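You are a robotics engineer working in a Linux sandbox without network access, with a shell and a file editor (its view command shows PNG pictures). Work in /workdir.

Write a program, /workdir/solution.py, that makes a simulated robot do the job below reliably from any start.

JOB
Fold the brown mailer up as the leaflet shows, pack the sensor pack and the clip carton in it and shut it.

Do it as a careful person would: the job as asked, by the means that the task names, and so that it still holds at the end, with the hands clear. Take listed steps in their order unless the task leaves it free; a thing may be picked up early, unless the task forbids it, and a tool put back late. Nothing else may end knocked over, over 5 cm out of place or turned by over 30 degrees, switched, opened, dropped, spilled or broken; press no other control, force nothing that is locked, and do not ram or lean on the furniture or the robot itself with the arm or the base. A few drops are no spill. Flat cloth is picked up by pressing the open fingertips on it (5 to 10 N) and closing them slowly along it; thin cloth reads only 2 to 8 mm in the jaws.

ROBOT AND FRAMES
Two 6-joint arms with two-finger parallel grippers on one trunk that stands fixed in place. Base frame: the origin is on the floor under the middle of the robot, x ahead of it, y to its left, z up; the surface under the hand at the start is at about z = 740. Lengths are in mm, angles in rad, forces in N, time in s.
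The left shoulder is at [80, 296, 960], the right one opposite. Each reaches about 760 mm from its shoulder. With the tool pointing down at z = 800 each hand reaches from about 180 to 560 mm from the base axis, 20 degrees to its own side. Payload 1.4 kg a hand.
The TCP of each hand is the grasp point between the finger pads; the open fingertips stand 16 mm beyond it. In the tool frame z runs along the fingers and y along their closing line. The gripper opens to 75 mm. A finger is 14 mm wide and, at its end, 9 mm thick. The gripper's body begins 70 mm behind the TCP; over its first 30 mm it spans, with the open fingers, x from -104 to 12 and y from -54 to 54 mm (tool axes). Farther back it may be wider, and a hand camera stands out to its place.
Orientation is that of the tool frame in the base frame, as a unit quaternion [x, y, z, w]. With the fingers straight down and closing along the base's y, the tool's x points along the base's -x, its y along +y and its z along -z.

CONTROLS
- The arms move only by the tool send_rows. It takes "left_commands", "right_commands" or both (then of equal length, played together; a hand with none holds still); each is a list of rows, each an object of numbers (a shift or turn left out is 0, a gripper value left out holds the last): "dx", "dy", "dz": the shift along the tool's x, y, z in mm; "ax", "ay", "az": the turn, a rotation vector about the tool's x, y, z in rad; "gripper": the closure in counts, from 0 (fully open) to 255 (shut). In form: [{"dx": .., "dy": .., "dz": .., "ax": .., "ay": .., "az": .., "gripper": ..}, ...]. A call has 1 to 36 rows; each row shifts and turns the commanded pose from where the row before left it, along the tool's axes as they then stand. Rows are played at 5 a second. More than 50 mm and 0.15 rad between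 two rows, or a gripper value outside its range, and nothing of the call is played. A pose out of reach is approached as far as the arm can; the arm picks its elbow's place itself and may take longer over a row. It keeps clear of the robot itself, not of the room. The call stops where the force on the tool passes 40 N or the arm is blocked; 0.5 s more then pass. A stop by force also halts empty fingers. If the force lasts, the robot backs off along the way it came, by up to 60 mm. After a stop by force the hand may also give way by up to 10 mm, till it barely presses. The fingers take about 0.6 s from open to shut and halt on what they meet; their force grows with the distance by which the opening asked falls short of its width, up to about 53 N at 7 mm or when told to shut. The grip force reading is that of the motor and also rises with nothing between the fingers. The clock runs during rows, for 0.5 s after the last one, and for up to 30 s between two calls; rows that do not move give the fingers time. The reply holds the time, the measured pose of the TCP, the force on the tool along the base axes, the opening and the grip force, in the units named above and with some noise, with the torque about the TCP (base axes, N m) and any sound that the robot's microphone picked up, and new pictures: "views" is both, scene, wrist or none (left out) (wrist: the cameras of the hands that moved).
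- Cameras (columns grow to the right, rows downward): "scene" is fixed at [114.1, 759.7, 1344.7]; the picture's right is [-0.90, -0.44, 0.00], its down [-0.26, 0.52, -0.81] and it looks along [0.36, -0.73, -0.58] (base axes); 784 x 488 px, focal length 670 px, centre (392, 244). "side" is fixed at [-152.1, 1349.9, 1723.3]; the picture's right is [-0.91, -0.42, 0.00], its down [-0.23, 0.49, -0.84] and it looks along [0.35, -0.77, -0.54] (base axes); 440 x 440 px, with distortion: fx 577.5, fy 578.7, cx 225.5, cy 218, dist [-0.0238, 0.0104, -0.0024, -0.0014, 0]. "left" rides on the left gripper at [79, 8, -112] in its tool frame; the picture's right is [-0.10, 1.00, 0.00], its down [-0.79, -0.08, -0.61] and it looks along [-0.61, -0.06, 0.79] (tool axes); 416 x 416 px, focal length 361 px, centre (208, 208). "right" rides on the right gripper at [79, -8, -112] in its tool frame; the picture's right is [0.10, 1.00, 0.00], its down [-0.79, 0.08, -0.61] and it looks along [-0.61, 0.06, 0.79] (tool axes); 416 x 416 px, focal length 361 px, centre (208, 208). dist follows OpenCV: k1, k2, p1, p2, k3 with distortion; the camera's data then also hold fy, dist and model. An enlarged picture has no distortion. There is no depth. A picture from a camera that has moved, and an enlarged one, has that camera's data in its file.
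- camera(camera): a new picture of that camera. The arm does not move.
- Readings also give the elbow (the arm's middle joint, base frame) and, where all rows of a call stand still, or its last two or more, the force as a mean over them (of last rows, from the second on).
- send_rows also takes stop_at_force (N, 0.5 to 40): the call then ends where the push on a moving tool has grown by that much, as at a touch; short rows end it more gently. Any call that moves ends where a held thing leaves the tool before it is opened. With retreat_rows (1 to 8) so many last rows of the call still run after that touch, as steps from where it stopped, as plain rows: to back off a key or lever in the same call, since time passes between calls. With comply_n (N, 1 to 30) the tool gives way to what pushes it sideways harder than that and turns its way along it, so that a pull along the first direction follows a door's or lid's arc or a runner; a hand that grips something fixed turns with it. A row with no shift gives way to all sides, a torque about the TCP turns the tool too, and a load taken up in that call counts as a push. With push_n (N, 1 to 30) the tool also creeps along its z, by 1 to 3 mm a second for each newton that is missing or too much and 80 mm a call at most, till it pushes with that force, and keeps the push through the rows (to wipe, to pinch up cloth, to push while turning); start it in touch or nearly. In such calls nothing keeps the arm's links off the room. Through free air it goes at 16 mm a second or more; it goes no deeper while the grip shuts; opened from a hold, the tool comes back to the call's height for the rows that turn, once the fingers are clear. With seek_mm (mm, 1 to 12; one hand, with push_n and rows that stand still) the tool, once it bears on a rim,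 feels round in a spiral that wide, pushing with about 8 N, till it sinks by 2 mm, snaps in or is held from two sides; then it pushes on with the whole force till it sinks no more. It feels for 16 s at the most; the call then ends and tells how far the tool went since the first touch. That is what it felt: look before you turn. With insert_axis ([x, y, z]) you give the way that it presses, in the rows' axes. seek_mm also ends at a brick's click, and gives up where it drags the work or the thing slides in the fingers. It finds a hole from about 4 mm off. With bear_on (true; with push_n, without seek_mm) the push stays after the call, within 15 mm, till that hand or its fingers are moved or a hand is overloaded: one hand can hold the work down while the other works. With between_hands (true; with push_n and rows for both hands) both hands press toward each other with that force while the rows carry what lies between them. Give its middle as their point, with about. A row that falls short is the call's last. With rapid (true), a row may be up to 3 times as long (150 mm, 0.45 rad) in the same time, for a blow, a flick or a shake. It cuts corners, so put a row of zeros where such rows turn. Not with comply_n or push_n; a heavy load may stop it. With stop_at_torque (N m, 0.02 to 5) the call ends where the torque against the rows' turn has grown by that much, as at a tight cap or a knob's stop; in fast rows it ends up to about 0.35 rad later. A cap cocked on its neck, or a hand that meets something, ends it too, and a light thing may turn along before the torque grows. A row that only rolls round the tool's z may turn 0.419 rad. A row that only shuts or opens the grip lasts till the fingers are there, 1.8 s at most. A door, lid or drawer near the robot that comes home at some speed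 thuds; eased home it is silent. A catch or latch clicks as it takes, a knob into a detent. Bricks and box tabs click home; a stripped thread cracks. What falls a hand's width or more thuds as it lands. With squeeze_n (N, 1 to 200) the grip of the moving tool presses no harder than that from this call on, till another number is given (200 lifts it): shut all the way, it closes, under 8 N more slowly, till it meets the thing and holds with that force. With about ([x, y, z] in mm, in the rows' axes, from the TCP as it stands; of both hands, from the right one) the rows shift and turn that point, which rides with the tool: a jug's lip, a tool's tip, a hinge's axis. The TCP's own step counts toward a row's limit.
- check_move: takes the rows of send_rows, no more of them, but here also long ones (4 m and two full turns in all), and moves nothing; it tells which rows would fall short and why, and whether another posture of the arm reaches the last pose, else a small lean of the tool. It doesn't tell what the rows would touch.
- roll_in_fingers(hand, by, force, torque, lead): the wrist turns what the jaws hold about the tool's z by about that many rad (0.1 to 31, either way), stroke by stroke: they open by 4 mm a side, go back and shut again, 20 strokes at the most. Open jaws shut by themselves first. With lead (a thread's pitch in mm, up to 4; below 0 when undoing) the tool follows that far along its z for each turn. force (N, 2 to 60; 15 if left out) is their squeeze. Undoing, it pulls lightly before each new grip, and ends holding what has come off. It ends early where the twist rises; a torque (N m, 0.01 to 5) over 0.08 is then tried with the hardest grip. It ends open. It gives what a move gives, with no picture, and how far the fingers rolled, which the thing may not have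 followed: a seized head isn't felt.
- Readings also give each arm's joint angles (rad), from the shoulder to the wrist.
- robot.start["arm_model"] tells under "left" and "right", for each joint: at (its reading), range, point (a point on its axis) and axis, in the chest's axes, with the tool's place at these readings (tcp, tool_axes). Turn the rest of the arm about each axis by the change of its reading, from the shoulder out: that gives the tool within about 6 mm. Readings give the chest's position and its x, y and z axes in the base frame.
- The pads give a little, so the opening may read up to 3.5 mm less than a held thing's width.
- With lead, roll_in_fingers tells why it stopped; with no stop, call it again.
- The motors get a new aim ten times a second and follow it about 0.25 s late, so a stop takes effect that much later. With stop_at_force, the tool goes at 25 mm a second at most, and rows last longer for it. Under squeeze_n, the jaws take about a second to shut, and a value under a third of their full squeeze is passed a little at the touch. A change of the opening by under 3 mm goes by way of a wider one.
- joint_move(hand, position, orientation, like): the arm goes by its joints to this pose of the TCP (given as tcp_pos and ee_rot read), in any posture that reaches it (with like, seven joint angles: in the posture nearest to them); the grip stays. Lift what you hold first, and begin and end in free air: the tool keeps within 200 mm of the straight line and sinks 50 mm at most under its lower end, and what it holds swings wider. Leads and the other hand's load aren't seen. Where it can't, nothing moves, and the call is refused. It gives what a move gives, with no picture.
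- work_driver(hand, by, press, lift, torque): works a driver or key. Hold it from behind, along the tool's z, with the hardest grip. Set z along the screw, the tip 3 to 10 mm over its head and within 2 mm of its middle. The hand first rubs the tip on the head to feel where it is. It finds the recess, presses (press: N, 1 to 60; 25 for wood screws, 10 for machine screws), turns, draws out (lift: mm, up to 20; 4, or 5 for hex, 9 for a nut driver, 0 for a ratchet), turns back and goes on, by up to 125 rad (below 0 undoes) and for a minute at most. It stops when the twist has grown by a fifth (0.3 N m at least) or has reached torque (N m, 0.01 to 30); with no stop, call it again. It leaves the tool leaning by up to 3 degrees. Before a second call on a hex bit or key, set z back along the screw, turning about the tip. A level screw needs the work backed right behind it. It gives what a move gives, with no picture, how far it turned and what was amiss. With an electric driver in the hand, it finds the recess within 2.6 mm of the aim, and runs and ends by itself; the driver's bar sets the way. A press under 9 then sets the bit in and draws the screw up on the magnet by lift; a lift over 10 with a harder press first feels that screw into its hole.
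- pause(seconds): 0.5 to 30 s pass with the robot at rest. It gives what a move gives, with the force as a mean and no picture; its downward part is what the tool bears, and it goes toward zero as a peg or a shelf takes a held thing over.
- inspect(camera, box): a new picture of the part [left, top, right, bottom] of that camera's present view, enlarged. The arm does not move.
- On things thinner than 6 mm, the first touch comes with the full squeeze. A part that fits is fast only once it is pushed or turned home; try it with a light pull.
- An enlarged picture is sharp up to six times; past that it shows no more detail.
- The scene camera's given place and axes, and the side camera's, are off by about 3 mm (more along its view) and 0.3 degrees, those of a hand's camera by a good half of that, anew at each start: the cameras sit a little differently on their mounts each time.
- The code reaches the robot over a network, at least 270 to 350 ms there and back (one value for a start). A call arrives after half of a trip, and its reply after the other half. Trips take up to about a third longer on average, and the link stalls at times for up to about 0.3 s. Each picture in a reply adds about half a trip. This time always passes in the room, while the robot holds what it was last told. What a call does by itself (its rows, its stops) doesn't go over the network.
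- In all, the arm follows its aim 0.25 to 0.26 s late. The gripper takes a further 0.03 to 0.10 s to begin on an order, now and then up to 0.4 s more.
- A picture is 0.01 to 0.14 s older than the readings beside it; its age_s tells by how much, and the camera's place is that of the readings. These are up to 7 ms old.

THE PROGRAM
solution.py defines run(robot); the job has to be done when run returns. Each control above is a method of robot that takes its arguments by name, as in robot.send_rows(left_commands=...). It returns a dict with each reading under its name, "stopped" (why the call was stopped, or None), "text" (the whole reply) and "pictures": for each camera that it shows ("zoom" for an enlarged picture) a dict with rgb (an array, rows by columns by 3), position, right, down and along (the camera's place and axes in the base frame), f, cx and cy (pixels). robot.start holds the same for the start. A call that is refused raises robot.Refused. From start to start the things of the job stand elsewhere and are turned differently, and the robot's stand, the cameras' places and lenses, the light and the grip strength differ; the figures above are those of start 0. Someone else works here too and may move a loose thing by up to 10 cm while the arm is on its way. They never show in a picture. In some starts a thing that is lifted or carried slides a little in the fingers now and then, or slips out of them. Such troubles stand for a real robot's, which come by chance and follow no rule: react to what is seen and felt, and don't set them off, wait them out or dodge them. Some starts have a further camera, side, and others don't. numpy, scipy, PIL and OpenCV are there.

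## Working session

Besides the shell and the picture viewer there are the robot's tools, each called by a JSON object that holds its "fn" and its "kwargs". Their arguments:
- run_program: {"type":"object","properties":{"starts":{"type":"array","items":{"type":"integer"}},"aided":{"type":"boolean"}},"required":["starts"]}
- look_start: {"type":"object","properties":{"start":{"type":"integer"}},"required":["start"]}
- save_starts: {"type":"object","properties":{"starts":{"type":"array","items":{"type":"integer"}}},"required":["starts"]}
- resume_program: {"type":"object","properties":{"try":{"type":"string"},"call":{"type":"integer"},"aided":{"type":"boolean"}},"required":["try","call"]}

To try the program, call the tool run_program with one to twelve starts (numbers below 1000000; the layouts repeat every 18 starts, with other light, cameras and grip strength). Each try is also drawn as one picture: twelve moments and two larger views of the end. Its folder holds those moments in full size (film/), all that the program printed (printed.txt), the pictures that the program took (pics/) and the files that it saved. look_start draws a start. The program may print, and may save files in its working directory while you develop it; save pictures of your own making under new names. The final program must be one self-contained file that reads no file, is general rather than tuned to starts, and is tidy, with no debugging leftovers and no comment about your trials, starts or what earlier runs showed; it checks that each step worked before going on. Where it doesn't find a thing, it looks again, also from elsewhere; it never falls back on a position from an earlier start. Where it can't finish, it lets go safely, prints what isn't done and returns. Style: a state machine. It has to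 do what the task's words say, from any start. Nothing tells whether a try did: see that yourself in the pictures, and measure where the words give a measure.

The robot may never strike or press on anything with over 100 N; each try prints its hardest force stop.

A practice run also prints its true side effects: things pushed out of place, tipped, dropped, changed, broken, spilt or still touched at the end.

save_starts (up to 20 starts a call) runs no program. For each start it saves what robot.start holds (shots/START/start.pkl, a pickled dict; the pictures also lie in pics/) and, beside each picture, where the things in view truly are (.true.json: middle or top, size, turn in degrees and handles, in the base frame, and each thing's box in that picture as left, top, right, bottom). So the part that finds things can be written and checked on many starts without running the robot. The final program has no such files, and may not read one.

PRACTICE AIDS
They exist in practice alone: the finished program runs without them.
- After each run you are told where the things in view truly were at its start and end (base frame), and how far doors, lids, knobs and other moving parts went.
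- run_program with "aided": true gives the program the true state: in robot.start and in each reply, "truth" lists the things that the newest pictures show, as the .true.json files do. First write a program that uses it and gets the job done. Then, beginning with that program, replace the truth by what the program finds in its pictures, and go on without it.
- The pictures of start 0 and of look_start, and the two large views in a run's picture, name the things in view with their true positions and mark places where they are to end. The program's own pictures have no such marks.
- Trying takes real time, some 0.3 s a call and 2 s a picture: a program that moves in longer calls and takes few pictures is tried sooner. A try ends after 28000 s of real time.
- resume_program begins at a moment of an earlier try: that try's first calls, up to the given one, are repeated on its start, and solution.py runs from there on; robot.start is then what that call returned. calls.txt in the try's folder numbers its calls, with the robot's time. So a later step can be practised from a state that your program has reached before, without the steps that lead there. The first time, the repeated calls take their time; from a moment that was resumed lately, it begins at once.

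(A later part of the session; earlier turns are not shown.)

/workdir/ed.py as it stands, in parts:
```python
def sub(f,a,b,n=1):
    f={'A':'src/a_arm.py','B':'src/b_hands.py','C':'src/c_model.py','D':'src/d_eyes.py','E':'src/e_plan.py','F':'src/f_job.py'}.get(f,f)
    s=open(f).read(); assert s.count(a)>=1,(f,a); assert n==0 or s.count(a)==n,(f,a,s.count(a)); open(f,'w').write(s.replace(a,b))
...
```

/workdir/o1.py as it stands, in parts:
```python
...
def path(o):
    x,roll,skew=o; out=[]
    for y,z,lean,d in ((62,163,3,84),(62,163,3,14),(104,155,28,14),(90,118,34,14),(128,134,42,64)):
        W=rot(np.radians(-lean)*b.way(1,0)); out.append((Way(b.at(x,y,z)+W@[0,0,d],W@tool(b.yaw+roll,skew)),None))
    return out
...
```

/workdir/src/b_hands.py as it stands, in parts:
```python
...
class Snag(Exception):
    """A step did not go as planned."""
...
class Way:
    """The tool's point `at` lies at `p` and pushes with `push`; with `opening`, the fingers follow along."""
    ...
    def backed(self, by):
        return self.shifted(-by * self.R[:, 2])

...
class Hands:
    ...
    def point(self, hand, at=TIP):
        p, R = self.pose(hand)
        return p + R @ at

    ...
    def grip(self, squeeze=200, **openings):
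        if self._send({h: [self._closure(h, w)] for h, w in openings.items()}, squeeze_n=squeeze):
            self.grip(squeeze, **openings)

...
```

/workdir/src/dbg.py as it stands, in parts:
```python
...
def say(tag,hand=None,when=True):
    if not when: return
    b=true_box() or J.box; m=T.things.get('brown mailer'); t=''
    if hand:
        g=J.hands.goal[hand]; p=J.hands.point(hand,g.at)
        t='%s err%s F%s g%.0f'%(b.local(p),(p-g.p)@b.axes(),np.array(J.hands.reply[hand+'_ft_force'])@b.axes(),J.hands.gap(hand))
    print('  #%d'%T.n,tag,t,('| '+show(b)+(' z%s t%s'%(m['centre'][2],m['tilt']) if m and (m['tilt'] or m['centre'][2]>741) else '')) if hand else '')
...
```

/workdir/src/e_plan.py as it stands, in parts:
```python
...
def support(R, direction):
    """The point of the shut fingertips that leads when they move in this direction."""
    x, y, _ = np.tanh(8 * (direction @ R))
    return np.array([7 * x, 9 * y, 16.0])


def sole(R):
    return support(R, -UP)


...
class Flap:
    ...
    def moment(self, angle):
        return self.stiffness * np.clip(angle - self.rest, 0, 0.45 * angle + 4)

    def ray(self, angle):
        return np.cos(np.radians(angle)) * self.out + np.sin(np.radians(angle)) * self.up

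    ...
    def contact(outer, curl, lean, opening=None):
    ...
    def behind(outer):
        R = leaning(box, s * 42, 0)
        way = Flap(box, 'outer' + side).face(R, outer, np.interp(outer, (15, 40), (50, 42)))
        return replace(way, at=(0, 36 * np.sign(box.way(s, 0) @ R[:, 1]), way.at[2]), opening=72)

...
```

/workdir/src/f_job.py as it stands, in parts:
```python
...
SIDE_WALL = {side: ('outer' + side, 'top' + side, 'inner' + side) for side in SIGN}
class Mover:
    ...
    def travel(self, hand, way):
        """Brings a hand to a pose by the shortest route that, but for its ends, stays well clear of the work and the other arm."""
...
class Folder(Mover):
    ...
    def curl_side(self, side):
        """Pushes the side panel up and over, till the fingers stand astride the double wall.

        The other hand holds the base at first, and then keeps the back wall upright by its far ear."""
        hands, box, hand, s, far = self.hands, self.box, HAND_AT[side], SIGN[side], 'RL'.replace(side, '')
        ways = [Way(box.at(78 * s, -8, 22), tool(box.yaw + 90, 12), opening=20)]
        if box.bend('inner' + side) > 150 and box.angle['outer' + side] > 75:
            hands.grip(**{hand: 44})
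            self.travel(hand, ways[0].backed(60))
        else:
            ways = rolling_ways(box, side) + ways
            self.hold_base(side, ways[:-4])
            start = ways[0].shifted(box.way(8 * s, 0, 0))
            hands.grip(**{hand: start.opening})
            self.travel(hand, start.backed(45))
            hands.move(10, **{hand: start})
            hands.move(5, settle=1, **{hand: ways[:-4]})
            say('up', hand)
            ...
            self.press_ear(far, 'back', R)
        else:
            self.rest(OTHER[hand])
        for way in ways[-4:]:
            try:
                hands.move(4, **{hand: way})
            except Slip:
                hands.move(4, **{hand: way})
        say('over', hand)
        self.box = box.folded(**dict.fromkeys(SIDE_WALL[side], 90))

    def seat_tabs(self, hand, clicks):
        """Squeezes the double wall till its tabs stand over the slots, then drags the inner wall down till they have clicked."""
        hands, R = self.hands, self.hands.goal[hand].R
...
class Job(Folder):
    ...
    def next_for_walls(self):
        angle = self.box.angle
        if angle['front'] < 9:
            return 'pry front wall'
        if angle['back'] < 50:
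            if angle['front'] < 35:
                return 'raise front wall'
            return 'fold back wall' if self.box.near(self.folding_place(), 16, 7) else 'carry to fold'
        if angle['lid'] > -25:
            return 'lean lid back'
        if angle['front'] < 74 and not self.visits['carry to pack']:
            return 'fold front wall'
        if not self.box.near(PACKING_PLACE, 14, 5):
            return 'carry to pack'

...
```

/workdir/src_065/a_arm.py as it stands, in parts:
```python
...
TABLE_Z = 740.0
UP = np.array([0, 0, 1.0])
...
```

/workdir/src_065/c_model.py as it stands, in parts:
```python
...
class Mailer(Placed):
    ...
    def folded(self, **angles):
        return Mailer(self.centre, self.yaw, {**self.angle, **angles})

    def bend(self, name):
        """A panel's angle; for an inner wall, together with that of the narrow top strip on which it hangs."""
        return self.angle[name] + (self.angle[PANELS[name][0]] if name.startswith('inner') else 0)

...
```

```bash
cd /workdir; cat src/b_hands.py src/e_plan.py
```

```text
# ---------------------------------------------------------------- moving the hands

STIFFNESS = np.array([80, 80, 80, 10, 10, 10.0])
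FRICTION_LAG = np.radians([0.15, 0.45, 0.4, 0.25, 0.14, 0.16])
DRIFT_GAIN = np.array([0.5, 0.25, 0.25, 0.35, 0.5, 0.5])
FLEX = 0.1
MOST_JOLTS = 6
TIP = (0.0, 0.0, 16.0)
ROW_KEYS = ('dx', 'dy', 'dz', 'ax', 'ay', 'az')


class Snag(Exception):
    """A step did not go as planned."""


class Slip(Snag):
    """What lay between the fingers has left them."""


@dataclass
class Way:
    """The tool's point `at` lies at `p` and pushes with `push`; with `opening`, the fingers follow along."""
    p: np.ndarray
    R: np.ndarray
    push: np.ndarray = (0.0, 0.0, 0.0)
    at: np.ndarray = TIP
    opening: float = None

    def tcp(self):
        return self.p - self.R @ self.at

    def shifted(self, by, push=(0.0, 0.0, 0.0)):
        return replace(self, p=self.p + by, push=push)

    def backed(self, by):
        return self.shifted(-by * self.R[:, 2])

    def toward(self, other, u):
        start = self.tcp() + self.R @ other.at
        R = self.R @ rot(u * rotvec(self.R.T @ other.R))
        opening = None if None in (self.opening, other.opening) else (1 - u) * self.opening + u * other.opening
        return Way(start + u * (other.p - start), R, (1 - u) * np.array(self.push) + u * np.array(other.push), other.at, opening)


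def joint_line(hand, start, end):
    a, b = (ik(hand, w.tcp(), w.R)[0] for w in (start, end))
    n = int(np.abs((b - a) / [0.08, 0.08, 0.08, 0.12, 0.12, 0.13]).max()) + 1
    return [Way(*fk(hand, a + (b - a) * (k + 1) / n), at=(0, 0, 0)) for k in range(n - 1)] + [end]


def compliance(hand, way):
    """How far the tool's point gives way, in mm for each N."""
    pts, axes, _ = chain(hand, ik(hand, way.tcp(), way.R)[0])
    levers = np.cross(axes, way.p - pts[:6])
    return levers.T / STIFFNESS @ levers / 1000


class Hands:
    """Moves the tools in true coordinates, allowing for the joints' offsets, softness and friction."""

    def __init__(self, robot):
        self.robot, self.reply, self.clicks, self.jolts = robot, robot.start, 0, 0
        self.offset = {h: np.zeros(12) for h in SIDE}
        self.command, self.opening, self.goal, self.lag = {}, {}, {}, {}
        for hand in SIDE:
            self.resync(hand)

    def reading(self, hand):
        return np.array(self.reply[hand + '_tcp_pos'], float), Rotation.from_quat(self.reply[hand + '_ee_rot']).as_matrix()

    def joints(self, hand):
        """The joint angles with their flex under weight and load, but without their offsets."""
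        q = ik(hand, *self.reading(hand))[0]
        return q + FLEX * (weight_torque(hand, q) / STIFFNESS + q - ik(hand, *self.command[hand])[0])

    def pose(self, hand):
        return true_fk(hand, self.joints(hand), self.offset[hand])

    def point(self, hand, at=TIP):
        p, R = self.pose(hand)
        return p + R @ at

    def gap(self, hand):
        return self.reply[hand + '_finger_gap']

    def margin(self, hand, way):
        """How far inside its joints' ranges the arm is in this pose."""
        return true_ik(hand, way.tcp(), way.R, self.offset[hand])[1]

    def resync(self, hand):
        self.command[hand], self.opening[hand] = self.reading(hand), self.gap(hand)
        self.goal[hand] = Way(self.point(hand), self.pose(hand)[1])
        self.lag[hand] = np.zeros(6)

    def recalibrate(self, hand, offset):
        self.offset[hand] = offset
        self.goal[hand] = Way(self.point(hand), self.pose(hand)[1])

    def move(self, step, settle=0, **ways):
        """Straight lines through the given ways, `step` mm a row; two hands go in time with each other."""
        ways = {h: w if isinstance(w, list) else [w] for h, w in ways.items()}
        paths, last = {h: [] for h in ways}, {h: replace(self.goal[h], opening=self.opening[h]) for h in ways}
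        for i in range(max(map(len, ways.values()))):
            ahead = {h: w[min(i, len(w) - 1)] for h, w in ways.items()}
            need = [[np.linalg.norm(w.p - last[h].toward(w, 0).p) / step,
                     np.linalg.norm(rotvec(last[h].R.T @ w.R)) / min(0.12, step / 80),
                     np.linalg.norm(np.subtract(w.push, last[h].push)) / 2.5,
                     0 if None in (w.opening, last[h].opening) else abs(w.opening - last[h].opening) / step] for h, w in ahead.items()]
            n = max(1, int(np.ceil(np.max(need) - 0.01)))
            for hand, way in ahead.items():
                paths[hand] += [last[hand].toward(way, (k + 1) / n) for k in range(n)]
            last = ahead
        self._play(paths, step <= 15, settle)

    def swing(self, hand, *ways):
        """A quick move through free air, straight in the joints from each pose to the next."""
        legs = zip((self.goal[hand],) + ways, ways)
        self._play({hand: [w for a, b in legs for w in joint_line(hand, a, b) + [b]]}, False, 1)
        aim, reached = ik(hand, *self.command[hand])[0], ik(hand, *self.reading(hand))[0]
        self.command[hand] = fk(hand, aim + DRIFT_GAIN * np.clip(reached - aim, -0.03, 0.03))

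    def grip(self, squeeze=200, **openings):
        if self._send({h: [self._closure(h, w)] for h, w in openings.items()}, squeeze_n=squeeze):
            self.grip(squeeze, **openings)

    def wait(self, seconds):
        if self._call(self.robot.pause, (), seconds=seconds):
            self.wait(seconds)

    def picture(self, *hands):
        self._send({h: [{'dx': 0.0}] * 2 for h in hands}, views='wrist')
        return self.reply['pictures']

    def _closure(self, hand, opening):
        self.opening[hand] = opening
        return {'gripper': float(np.clip(255 * (1 - opening / 75), 0, 255))}

    def _aim(self, hand, way, slow):
        """The pose to command so that the tool comes to lie, and push, as the way says."""
        before, q = (true_ik(hand, w.tcp(), w.R, self.offset[hand])[0] for w in (self.goal[hand], way))
        self.lag[hand] = np.clip(self.lag[hand] + 2 * (q - before), -FRICTION_LAG, FRICTION_LAG)
        self.goal[hand] = replace(way, opening=None)
        pts, axes, _ = chain(hand, q)
        torque = np.cross(axes, pts[6] + way.R @ way.at - pts[:6]) @ way.push / 1000
        give = ((1 + FLEX) * torque - FLEX * weight_torque(hand, q)) / STIFFNESS
        return fk(hand, np.clip(q + slow * self.lag[hand] + give, Q_LO + 0.02, Q_HI - 0.02))

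    def _play(self, paths, slow, settle):
        rows, reached = {h: [] for h in paths}, []
        for k, ways in enumerate(zip(*paths.values())):
            steps = {}
            for hand, way in zip(paths, ways):
                (p0, R0), (p1, R1) = self.command[hand], self._aim(hand, way, slow)
                steps[hand] = R0.T @ (p1 - p0), rotvec(R0.T @ R1)
                self.command[hand] = p1, R1
            n = max(int(max(np.linalg.norm(d) / 49, np.linalg.norm(a) / 0.149)) + 1 for d, a in steps.values())
            reached += [k] * n
            for (hand, (d, a)), way in zip(steps.items(), ways):
                rows[hand] += [dict(zip(ROW_KEYS, np.r_[rot(a * i / n).T @ d / n, a / n].tolist())) for i in range(n)]
                if way.opening is not None and abs(way.opening - self.opening[hand]) > 3.2:
                    rows[hand][-1].update(self._closure(hand, way.opening))
        row = self._send({h: r + [{'dx': 0.0}] * settle for h, r in rows.items()})
        if row:
            self._play({h: path[reached[:row][-1]:] for h, path in paths.items()}, slow, settle)

    def _send(self, rows, **options):
        """Plays these rows; tells the number of the one that a jolt has cut short, or None."""
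        for i in range(0, max(map(len, rows.values())), 36):
            row = self._call(self.robot.send_rows, rows, **{h + '_commands': r[i:i + 36] for h, r in rows.items()}, **options)
            if row:
                return i + row

    def _call(self, control, moving, **arguments):
        """Calls the robot. If a jolt in a hand that only holds stops the call, sets that hand down again and tells the row."""
        try:
            self.reply = control(**arguments)
            self.clicks += self.reply['text'].count('click')
            short = np.array(re.findall(r'short by ([\d.]+) mm and ([\d.]+) rad', self.reply['text']), float).reshape(-1, 2).sum(0)
            trouble = self.reply['stopped'] or ((short > (4, 0.09)).any() and 'a pose was out of reach')
        except self.robot.Refused as refusal:
            trouble = str(refusal)
        if trouble:
            stopped = {h: self.goal[h] for h in SIDE if h in moving or '(%s hand)' % h in trouble}
            holds = {h: way for h, way in stopped.items() if h not in moving and 'the force' in trouble and np.any(way.push)}
            for hand in stopped:
                self.resync(hand)
            if not holds or self.jolts >= MOST_JOLTS:
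                raise (Slip if 'left the tool' in trouble else Snag)('the arm was stopped: %s' % trouble)
            self.jolts += 1
            self.move(5, settle=1, **holds)
            return max([1] + [int(row) for row in re.findall(r'in row (\d+)', trouble)])

# ---------------------------------------------------------------- shaping the moves

CREASE_STIFFNESS = 0.0135


def support(R, direction):
    """The point of the shut fingertips that leads when they move in this direction."""
    x, y, _ = np.tanh(8 * (direction @ R))
    return np.array([7 * x, 9 * y, 16.0])


def sole(R):
    return support(R, -UP)


def tool_gap(way, opening, cloud):
    """The least distance from the gripper, apart from its very tips, to these points."""
    x, y, z = ((cloud - way.tcp()) @ way.R).T
    s, y = 16 - z, np.abs(y)
    between = opening / 2 - y if opening else -y - 99
    fingers = 16 - s, s - 81, x - 7, -(x + 7 + s) / 1.41, y - opening / 2 - np.interp(s, (25, 81), (9, 29)), between
    body = 81 - s, s - 118, x - 12, -x - 104, y - max(45, opening / 2 + 17)
    wrist = 103 - s, s - 230, np.hypot(x + 44, y) - 32
    camera = 112 - s, s - 160, -x, x - 103, y - 28
    return min(np.max(part, 0).min() for part in (fingers, body, wrist, camera))


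def looking_at(target, R, distance):
    """The pose in which the hand's camera looks past the fingertips at `target` from this far."""
    return Way(np.asarray(target) - distance * R @ unit([-0.5, 0.0, 0.86]), R, at=(79.0, 0.0, -112.0))


def leaning(box, sideways, forward, roll=0):
    """The tool pointing down, its wrist leaning toward the mailer's right and toward its front (degrees)."""
    return rot(box.way(0, np.radians(sideways))) @ tool(box.yaw + 90, forward, roll)


def on_face(box, name, x, y, R, force):
    """The fingertips pressing on a panel's outer face."""
    return Way(box.on(name, x, y, 0), R, force * box.normal(name), support(R, box.normal(name)))


def wall_grasp(box, x, roll, skew, raised=0.0, lean=0.0):
    """The pinch on the upright front wall, with the base raised about the back crease and the wall leaning back."""
    crease = box.at(x, 53.5 - 107 * np.cos(np.radians(raised)), 1 + 107 * np.sin(np.radians(raised)))
    turn = rot(np.radians(-lean) * box.way(1, 0))
    return Way(crease + 30 * turn @ UP, turn @ tool(box.yaw + roll, skew))


def wing_grasp(box, side):
    """The pinch on a wing, with the fingers pointing toward its crease and a little down along it."""
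    s, (R, _) = SIGN[side], box.frames(['wing' + side])['wing' + side]
    y, z = s * R[:, 2], R @ unit([-s, -0.53, 0])
    return Way(box.on('wing' + side, s * 110, 183), np.c_[np.cross(y, z), y, z], at=(0, 0, 3))


def linkage_push(point, creases, moments, axis):
    """The force at a point that gives these moments (N mm) at two parallel creases."""
    levers = np.cross(axis, point - np.array(creases))
    return levers.T @ np.linalg.solve(levers @ levers.T + 40 * np.eye(2), moments)


class Flap:
    """A panel turning on its crease, seen in the section that lies `along` mm from the middle of the crease."""

    def __init__(self, box, name, along=0.0):
        parent, hinge, axis, outline = PANELS[name]
        (R, t), out = box.frames()[parent], np.cross(UP, axis)
        depth = (outline - hinge[:2]) @ out[:2]
        span = outline[np.abs(depth) < 1] @ np.abs(axis[:2])
        self.hinge = t + R @ (hinge + np.abs(axis) * (span.mean() + along))
        self.out, self.up, self.length = R @ out, R[:, 2], depth.max()
        self.stiffness, self.rest = CREASE_STIFFNESS * np.ptp(span), box.angle[name]

    def moment(self, angle):
        return self.stiffness * np.clip(angle - self.rest, 0, 0.45 * angle + 4)

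    def ray(self, angle):
        return np.cos(np.radians(angle)) * self.out + np.sin(np.radians(angle)) * self.up

    def turn(self, tilt, roll, skew=0):
        """The tool with the flat of its fingers toward the crease, leaning away from it by tilt and along it by skew."""
        return rot(np.radians(skew) * self.out) @ tool(heading(-self.out), tilt, roll)

    def face(self, R, angle, radius, load=1.0, bite=0.0):
        """The fingertips on the panel's outer face; while it is flatter than the fingers, its edge lies on their flat."""
        normal = self.ray(angle + 90)
        if normal @ R[:, 2] < 0:
            grip = 2.5 * np.clip(-4 * (normal @ R[:, 2]) - 2.2, 0, 1) * self.ray(angle)
            at = support(R, -self.out) - (self.length - radius) * UP
            return Way(self.hinge + self.length * self.ray(angle), R, load * (self.moment(angle) / self.length * normal - grip), at)
        push = load * self.moment(angle) / radius * (normal - bite * self.ray(angle))
        return Way(self.hinge + radius * self.ray(angle) - normal, R, push, support(R, normal - 0.5 * self.out * (angle < 90)))

    def arc(self, R, start, end, radius, load=1.0, bite=0.0):
        return [self.face(R, a, radius, load, bite) for a in np.linspace(start, end, int(abs(end - start) / 12) + 2)]

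    def edge(self, R, angle, beyond=0.0, down=0.0, inward=0.0):
        """The fingertips against the panel's free edge."""
        push = -down * UP - inward * self.ray(angle) + self.moment(angle) / self.length * self.ray(angle + 90)
        return Way(self.hinge + (self.length + beyond) * self.ray(angle) - UP, R, push, support(R, -self.out))


def rolling_ways(box, side):
    """The ways that push a side panel up and curl it over the ears; halfway the other finger comes to lie on the outer wall.

    A panel that is curled already is raised by that finger alone."""
    s = SIGN[side]

    def contact(outer, curl, lean, opening=None):
        top = min(0.8 * curl, 100)
        shape = box.folded(**{'outer' + side: outer, 'top' + side: top, 'inner' + side: curl - top})
        R, normal = leaning(box, s * lean, 10 * (outer + curl > 190)), shape.normal('inner' + side)
        inward, steep = np.sign(box.way(-s, 0) @ R[:, 1]), normal @ R[:, 2] > 0
        point = shape.on('inner' + side, s * (188 if steep else 205), -5, 0)
        if opening is None:
            opening = (shape.on('outer' + side, s * 120, 0, 0) - point) @ box.way(s, 0) / np.cos(np.radians(lean))
        at = (0, inward * (opening / 2 + 4.5) + 4.5 * np.tanh(8 * normal @ R[:, 1]), 16 if steep else 1)
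        creases, moments = [shape.on('outer' + side, s * x, 0) for x in (85.7, 143.8)], (0.66 * outer + 6, 0.62 * top + 6)
        push = linkage_push(point, creases, moments, box.way(0, -s)) * min(1, outer / 40) if outer + curl < 160 else -2 * UP
        return Way(point, R, push, at, opening)

    def behind(outer):
        R = leaning(box, s * 42, 0)
        way = Flap(box, 'outer' + side).face(R, outer, np.interp(outer, (15, 40), (50, 42)))
        return replace(way, at=(0, 36 * np.sign(box.way(s, 0) @ R[:, 1]), way.at[2]), opening=72)

    outer, curl = box.angle['outer' + side], box.bend('inner' + side)
    if curl > 70:
        last = [contact(93, max(curl, 108), 14), contact(91, max(curl, 124), 0), contact(90, max(curl, 140), 0)]
        return [behind(angle) for angle in np.linspace(outer, 93, 6)] + last
    marks = [(28, 36, 42, 0), (44, 42, 42, 30), (60, 46, 42, 64), (78, 52, 42, 64), (92, 62, 42, 64),
             (95, 76, 36), (95, 92, 27), (93, 108, 14), (91, 124, 0), (90, 140, 0)]
    marks = [(max(m[0], outer), max(m[1], curl), *m[2:]) for m in marks if m[0] + m[1] > min(outer + curl + 25, 190)]
    return [contact(*m) for m in [(outer, curl, 42, 0), (outer + 12, curl + 8, 42, 0)] + marks]
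```

```bash
cd /workdir; cp -r src src_066; cat ed.py; cat > /tmp/p1.py <<'EOF'
import sys; sys.path.insert(0,'/workdir')
from ed import *
sub('E', """            at = support(R, -self.out) - (self.length - radius) * UP
            return Way(self.hinge + self.length * self.ray(angle), R, load * (self.moment(angle) / self.length * normal - grip), at)
""", """            edge, corner = self.hinge + self.length * self.ray(angle), support(R, -self.out)
            depth = min(self.length - radius, ((edge + R @ (sole(R) - corner))[2] - TABLE_Z - 1.5) / -R[2, 2])
            return Way(edge, R, load * (self.moment(angle) / self.length * normal - grip), corner - depth * UP)
""")
sub('E', """        last = [contact(93, max(curl, 108), 14), contact(91, max(curl, 124), 0), contact(90, max(curl, 140), 0)]
        return [behind(angle) for angle in np.linspace(outer, 93, 6)] + last
    marks = [(28, 36, 42, 0), (44, 42, 42, 30), (60, 46, 42, 64), (78, 52, 42, 64), (92, 62, 42, 64),
             (95, 76, 36), (95, 92, 27), (93, 108, 14), (91, 124, 0), (90, 140, 0)]
""", """        return [behind(angle) for angle in np.linspace(outer, 93, 6)] + [contact(a, max(b, curl), lean) for a, b, lean in marks[-4:]]
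""")
sub('E', """    outer, curl = box.angle['outer' + side], box.bend('inner' + side)
""", """    outer, curl = box.angle['outer' + side], box.bend('inner' + side)
    marks = [(28, 36, 42, 0), (44, 42, 42, 30), (60, 46, 42, 64), (78, 52, 42, 64), (92, 62, 42, 64),
             (95, 76, 36), (95, 92, 27), (93, 108, 14), (91, 124, 0), (90, 140, 0)]
""")
sub('F', """        if angle['front'] < 9:
            return 'pry front wall'
""", """        if angle['front'] < (9 if self.visits['pry front wall'] > self.visits['raise front wall'] else 17):
            return 'pry front wall'
""")
sub('F', """            hands.grip(**{hand: 44})
            self.travel(hand, ways[0].backed(60))
""", """            ways[0].opening = 44
            hands.grip(**{hand: 44})
            self.travel(hand, ways[0].backed(60))
""")
sub('F', """        say('over', hand)
        self.box = box.folded(**dict.fromkeys(SIDE_WALL[side], 90))
""", """        say('over', hand)
        if hands.point(hand)[2] > TABLE_Z + 42:
            raise Snag('the fingers came down on the side wall')
        self.box = box.folded(**dict.fromkeys(SIDE_WALL[side], 90))
""")
EOF
python3 /tmp/p1.py; cat src/dbg.py; cat bb.py
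```

```text
def sub(f,a,b,n=1):
    f={'A':'src/a_arm.py','B':'src/b_hands.py','C':'src/c_model.py','D':'src/d_eyes.py','E':'src/e_plan.py','F':'src/f_job.py'}.get(f,f)
    s=open(f).read(); assert s.count(a)>=1,(f,a); assert n==0 or s.count(a)==n,(f,a,s.count(a)); open(f,'w').write(s.replace(a,b))
def cut(f,a,b,new):
    f={'A':'src/a_arm.py','B':'src/b_hands.py','C':'src/c_model.py','D':'src/d_eyes.py','E':'src/e_plan.py','F':'src/f_job.py'}.get(f,f)
    s=open(f).read(); i=s.index(a); j=s.index(b,i) if b else len(s); open(f,'w').write(s[:i]+new+s[j:])


# ================= practice harness (not part of the final program)
import os, pickle, time, traceback, zlib, base64
np.set_printoptions(precision=1, suppress=True, linewidth=200)
NAMES={'front wall':'front','back wall':'back','lid':'lid','tuck flap':'tuck'}
for t,n in (('L','left'),('R','right')):
    NAMES.update({n+' '+a:b+t for a,b in [('front ear','front_ear'),('back ear','back_ear'),('outer wall','outer'),('wall top','top'),('inner wall','inner'),('lid wing','wing')]})
_print=print; OUT=[]
def print(*a):
    OUT.append(' '.join(map(str,a)))
    if T.dry: _print(*a)
class Tap:
    def __init__(s,robot):
        s.r=robot; s.start=dict(robot.start); s.n=STATE.get('n',0); s.things=dict(STATE.get('things',{})); s.log=[]; s.Refused=robot.Refused; s.dry=hasattr(type(robot),'dry'); s.note(robot.start,'start')
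    def note(s,rep,name):
        for t in rep.get('truth') or []: s.things[t['name'].replace('brown mailer ','')]=t
        s.log.append({k:v for k,v in rep.items() if k not in('pictures','truth','arm_model')}|{'call':name,'n':s.n,'things':{k:(t.get('now'),t.get('centre'),t.get('yaw'),t.get('tilt')) for k,t in s.things.items()}}); s.log[-1]=pickle.dumps(s.log[-1])
        for l in rep.get('text','').split('\n'):
            if l.strip() and not l.startswith(('time_s','left_','right_','chest ','left joints','right joints','stops so far')) and name not in ('start','camera','inspect') and 'pics/' not in l and 'picture' not in l: print('  >>#%d'%s.n,l[:160])
    def __getattr__(s,name):
        def call(**k):
            try: rep=getattr(s.r,name)(**k)
            finally: s.n+=1
            s.note(rep,name); return rep
        return call
def biased(t):
    c0,c1,dy=getattr(J,'bias',((0,0),(0,0),0))
    return np.r_[c1,0]+rot_z(np.radians(dy))@(np.r_[t['centre'][:2],0]-np.r_[c0,0]),float(t['yaw'])+dy
def true_box():
    m=T.things.get('brown mailer')
    if not m: return None
    b=Mailer(*biased(m))
    for n,t in T.things.items():
        if n in NAMES: b.angle[NAMES[n]]=t['now']
    return b
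def true_item(name):
    t=T.things.get(name)
    return t and Placed(*biased(t),t['centre'][2]-8.5)
def short(k): return k.replace('front','f').replace('back','b').replace('_ear','e').replace('outer','o').replace('inner','i').replace('top','t').replace('wing','w')
def show(b):
    return '%.0f,%.0f,%.0f '%(*b.centre[:2],b.yaw)+' '.join('%s=%.0f'%(short(k),v) for k,v in b.angle.items() if abs(v)>1.5 and not (k[-1] in 'LR' and k[0]!='w' and abs(v-90)<2.6 and b.angle['inner'+k[-1]]>80))
def say(tag,hand=None,when=True):
    if not when: return
    b=true_box() or J.box; m=T.things.get('brown mailer'); t=''
    if hand:
        g=J.hands.goal[hand]; p=J.hands.point(hand,g.at)
        t='%s err%s F%s g%.0f'%(b.local(p),(p-g.p)@b.axes(),np.array(J.hands.reply[hand+'_ft_force'])@b.axes(),J.hands.gap(hand))
    print('  #%d'%T.n,tag,t,('| '+show(b)+(' z%s t%s'%(m['centre'][2],m['tilt']) if m and (m['tilt'] or m['centre'][2]>741) else '')) if hand else '')
def plain(v): return dict(name=v.name,png=cv2.imencode('.png',v.rgb)[1].tobytes(),f=v.f,centre=v.centre,pose=v.pose,opening=getattr(v,'opening',None),q=getattr(v,'q',None),given=v.given)
def pbox(b): return b and (b.centre.tolist(),float(b.yaw),{k:float(v) for k,v in getattr(b,'angle',{}).items()})
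LOOKS=[]; MARKS={}; T0=time.time()
def flush(keep):
    if len(LOOKS)>keep: pickle.dump(LOOKS,open('looks%04d.pkl'%T.n,'wb')); LOOKS.clear()
def mark(state):
    H=J.hands; flush(5)
    MARKS[T.n]=dict(n=T.n,state=state,things=dict(T.things),box=pbox(J.box),items={k:pbox(v) for k,v in J.items.items()},tabs=dict(J.tabs),visits=dict(J.visits),stage=J.stage,depth=float(J.depth),
        fixed=J.eyes.fixed,mounts={k:v.tolist() for k,v in J.eyes.mounts.items()},offset={k:v.tolist() for k,v in H.offset.items()},opening=dict(H.opening),clicks=H.clicks,
        hands={h:[np.array(x,float).tolist() for x in (*H.command[h],H.lag[h],H.goal[h].p,H.goal[h].R,H.goal[h].push,H.goal[h].at)] for h in SIDE},extra={k:pickle.loads(pickle.dumps(getattr(J,k))) for k in EXTRA if hasattr(J,k)})
    b=true_box() or J.box
    print('@%d %s t=%.0f | %s'%(T.n,state.upper(),H.reply.get('time_s',0),show(b) if b else ''))
    if state==OPT.get('stop') or len(MARKS)>OPT.get('steps',99) or J.visits[state]>OPT.get('tries',3) or H.reply.get('time_s',0)>OPT.get('tmax',2500): raise Stop()
EXTRA=('contents','bias')
class Stop(Exception): pass
class TestEyes(Eyes):
    def calibrate(s,views,box,reaches):
        if T.dry:
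            b=true_box(); box.centre,box.yaw=b.centre,b.yaw; k=int(os.environ.get('OFF',0))
            for h in SIDE: s.hands.recalibrate(h,k*np.r_[0,-.01,-.007,-.07,0,0,-16,0,0,0,0,0])
            return 1
        q=super().calibrate(views,box,reaches); m=T.things.get('brown mailer')
        if m:
            J.bias=(m['centre'][:2],box.centre[:2].tolist(),float(wrap(box.yaw-m['yaw'])))
            print('  cal %.2f err %s %.1f'%(q,box.centre[:2]-m['centre'][:2],J.bias[2]))
            if abs(J.bias[2])<0.6: J.bias=J.bias[:2]+(0.,)
        LOOKS.append(dict(kind='cal',n=T.n,views=[plain(v) for v in views],fit=pbox(box),offset=dict(s.hands.offset),mounts=dict(s.mounts))) if len(views)>8 else 0
        return q
    def fit_mailer(s,views,box,panels,*a,**k):
        if T.dry: return box,1
        b=true_box()
        LOOKS.append(dict(kind='box',n=T.n,views=[plain(v) for v in views],prior=pbox(box),before=pbox(J.last_seen),panels=panels,truth=pbox(b),items={k:pbox(v) for k,v in J.items.items()},state=MARKS[max(MARKS)]['state'] if MARKS else ''))
        if b and OPT.get('truth'): return b,1
        t0=time.process_time(); f,q=super().fit_mailer(views,box,panels,*a,**k); LOOKS[-1]['fit']=pbox(f)
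        w=b and ' '.join('%s%+.0f'%(short(k),f.bend(k)-b.bend(k)) for k in PANELS if abs(f.bend(k)-b.bend(k))>4.5 and k[:3]!='top')
        if q<.7 or b and (w or not f.near(b,4,1.5)): print('  fit q%.2f'%q,b and 'err %s %.1f %s'%(b.local(f.centre)[:2],wrap(f.yaw-b.yaw),w))
        return f,q
    def spot_item(s,name,views,others):
        t=true_item(name)
        if T.dry: return J.laid.get(name) or t
        LOOKS.append(dict(kind='item',n=T.n,name=name,views=[plain(v) for v in views],box=pbox(J.box),items={k:pbox(v) for k,v in J.items.items()},near=None,truth={k:pbox(true_item(k)) for k in ITEM_SIZE},truebox=pbox(true_box())))
        f=super().spot_item(name,views,others); LOOKS[-1]['fit']=pbox(f)
        if not f or s.score<.6 or t and not f.near(t,5,4): print('  #%d %s %.2f %s'%(T.n,name,s.score,f and ('err %s %.0f'%(f.centre-t.centre,wrap(f.yaw-t.yaw,180)) if t else '%s %.0f'%(f.centre,f.yaw))))
        return f
OFFS=os.path.exists('/workdir/v/offs.pkl') and pickle.load(open('/workdir/v/offs.pkl','rb')); MARG={}; _aim=Hands._aim
def aim(s,hand,way,slow):
    if T.dry and MARKS: k=MARKS[max(MARKS)]['state'],hand[0]; MARG[k]=min(MARG.get(k,9),s.margin(hand,way) if 'alloff' not in OPT or s.margin(hand,way)>.3 or not slow else min(true_ik(hand,way.tcp(),way.R,np.array(o[hand]))[1] for o in OFFS))
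    return _aim(s,hand,way,slow)
Hands._aim=aim
_search=search_table
def search_table(views,box): return [true_box()] if T.dry else _search(views,box)
class TestJob(Job):
    laid={}
    def seat_tabs(s,hand,clicks):
        if OPT.get('spring') and s.visits['roll side '+hand[0].upper()]==1 and (hand=='right')==(int(abs(s.eyes.mounts['scene'][0])*1000)%2==0): s.hands.grip(45,**{hand:0}); raise Snag('injected')
        super().seat_tabs(hand,clicks)
    def move_item(s,name,goal):
        super().move_item(name,goal); s.laid[name]=goal
def run(robot):
    global J,T
    T=Tap(robot)
    if STATE: T.start['pictures']=dict.fromkeys(STATE['fixed'])
    if 'px' in OPT: PACKING_PLACE.centre[0]=OPT['px']
    J=TestJob(T); H=J.hands; J.eyes=TestEyes(T,H)
    if STATE:
        S=STATE; J.box=J.last_seen=S['box'] and Mailer(*S['box']); J.items={k:Placed(v[0],v[1],v[0][2]) for k,v in S['items'].items()}
        J.tabs,J.visits,J.stage,J.depth=S['tabs'],Counter(S['visits']),S['stage'],S['depth']; J.visits[S['state']]-=1
        J.eyes.mounts={k:np.array(v) for k,v in S['mounts'].items()}; H.offset={k:np.array(v) for k,v in S['offset'].items()}; H.opening,H.clicks=S['opening'],S['clicks']
        for k,v in S['extra'].items(): setattr(J,k,v)
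        for h,v in S['hands'].items():
            v=[np.array(x) for x in v]; H.command[h]=tuple(v[:2]); H.lag[h]=v[2]; H.goal[h]=Way(*v[3:])
    try: exp() if 'exp' in globals() else J.run()
    except Stop: pass
    except Exception: print(traceback.format_exc()[-900:])
    finally:
        b=true_box() or J.box
        print('END #%d t=%.0f cpu=%.0f real=%.0f..%.0f | %s'%(T.n,H.reply.get('time_s',0),time.process_time(),T0%10000,time.time()%10000,show(b) if b else ''))
        if T.dry: print('margins',' '.join('%s/%s=%.2f'%(*k,v) for k,v in MARG.items() if v<.02))
        else:
            open('dbg.txt','w').write('\n'.join(OUT)+'\n'); _print(OUT[-1][:150])
            flush(0)
            for n,v in (('log',T.log),('marks',MARKS)): pickle.dump(v,open(n+'.pkl','wb'))
"""bb.py [k=v ...] [from=RUN@CALL] [exp=FILE] [dry=S1,S2]: builds the practice version of solution.py"""
import sys,glob,pickle,subprocess,os
os.chdir('/workdir')
opt=dict(a.split('=',1) for a in sys.argv[1:]); state={}
if 'from' in opt:
    r,c=opt['from'].split('@'); d=glob.glob('runs/%03d_start%s'%(int(r.split('_')[0]),(r+'_*').split('_')[1]))[0]; state=pickle.load(open(d+'/marks.pkl','rb'))[int(c)]
    print(d,state['state'])
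o={k:(int(v) if v.lstrip('-').isdigit() else v) for k,v in opt.items() if k not in('from','exp','dry')}
src=''.join(open(f).read() for f in sorted(glob.glob('src/[a-z]_*.py')))+open('src/dbg.py').read()
if 'exp' in opt: src+=open(opt['exp']).read()
src+='\nOPT=%r\nSTATE=%r\n'%(o,state)
compile(src,'solution.py','exec'); open('solution.py','w').write(src)
if 'dry' in opt:
    for s in opt['dry'].split(','): subprocess.run(['python3','dry2.py',s]+([d,c] if state else []))
```

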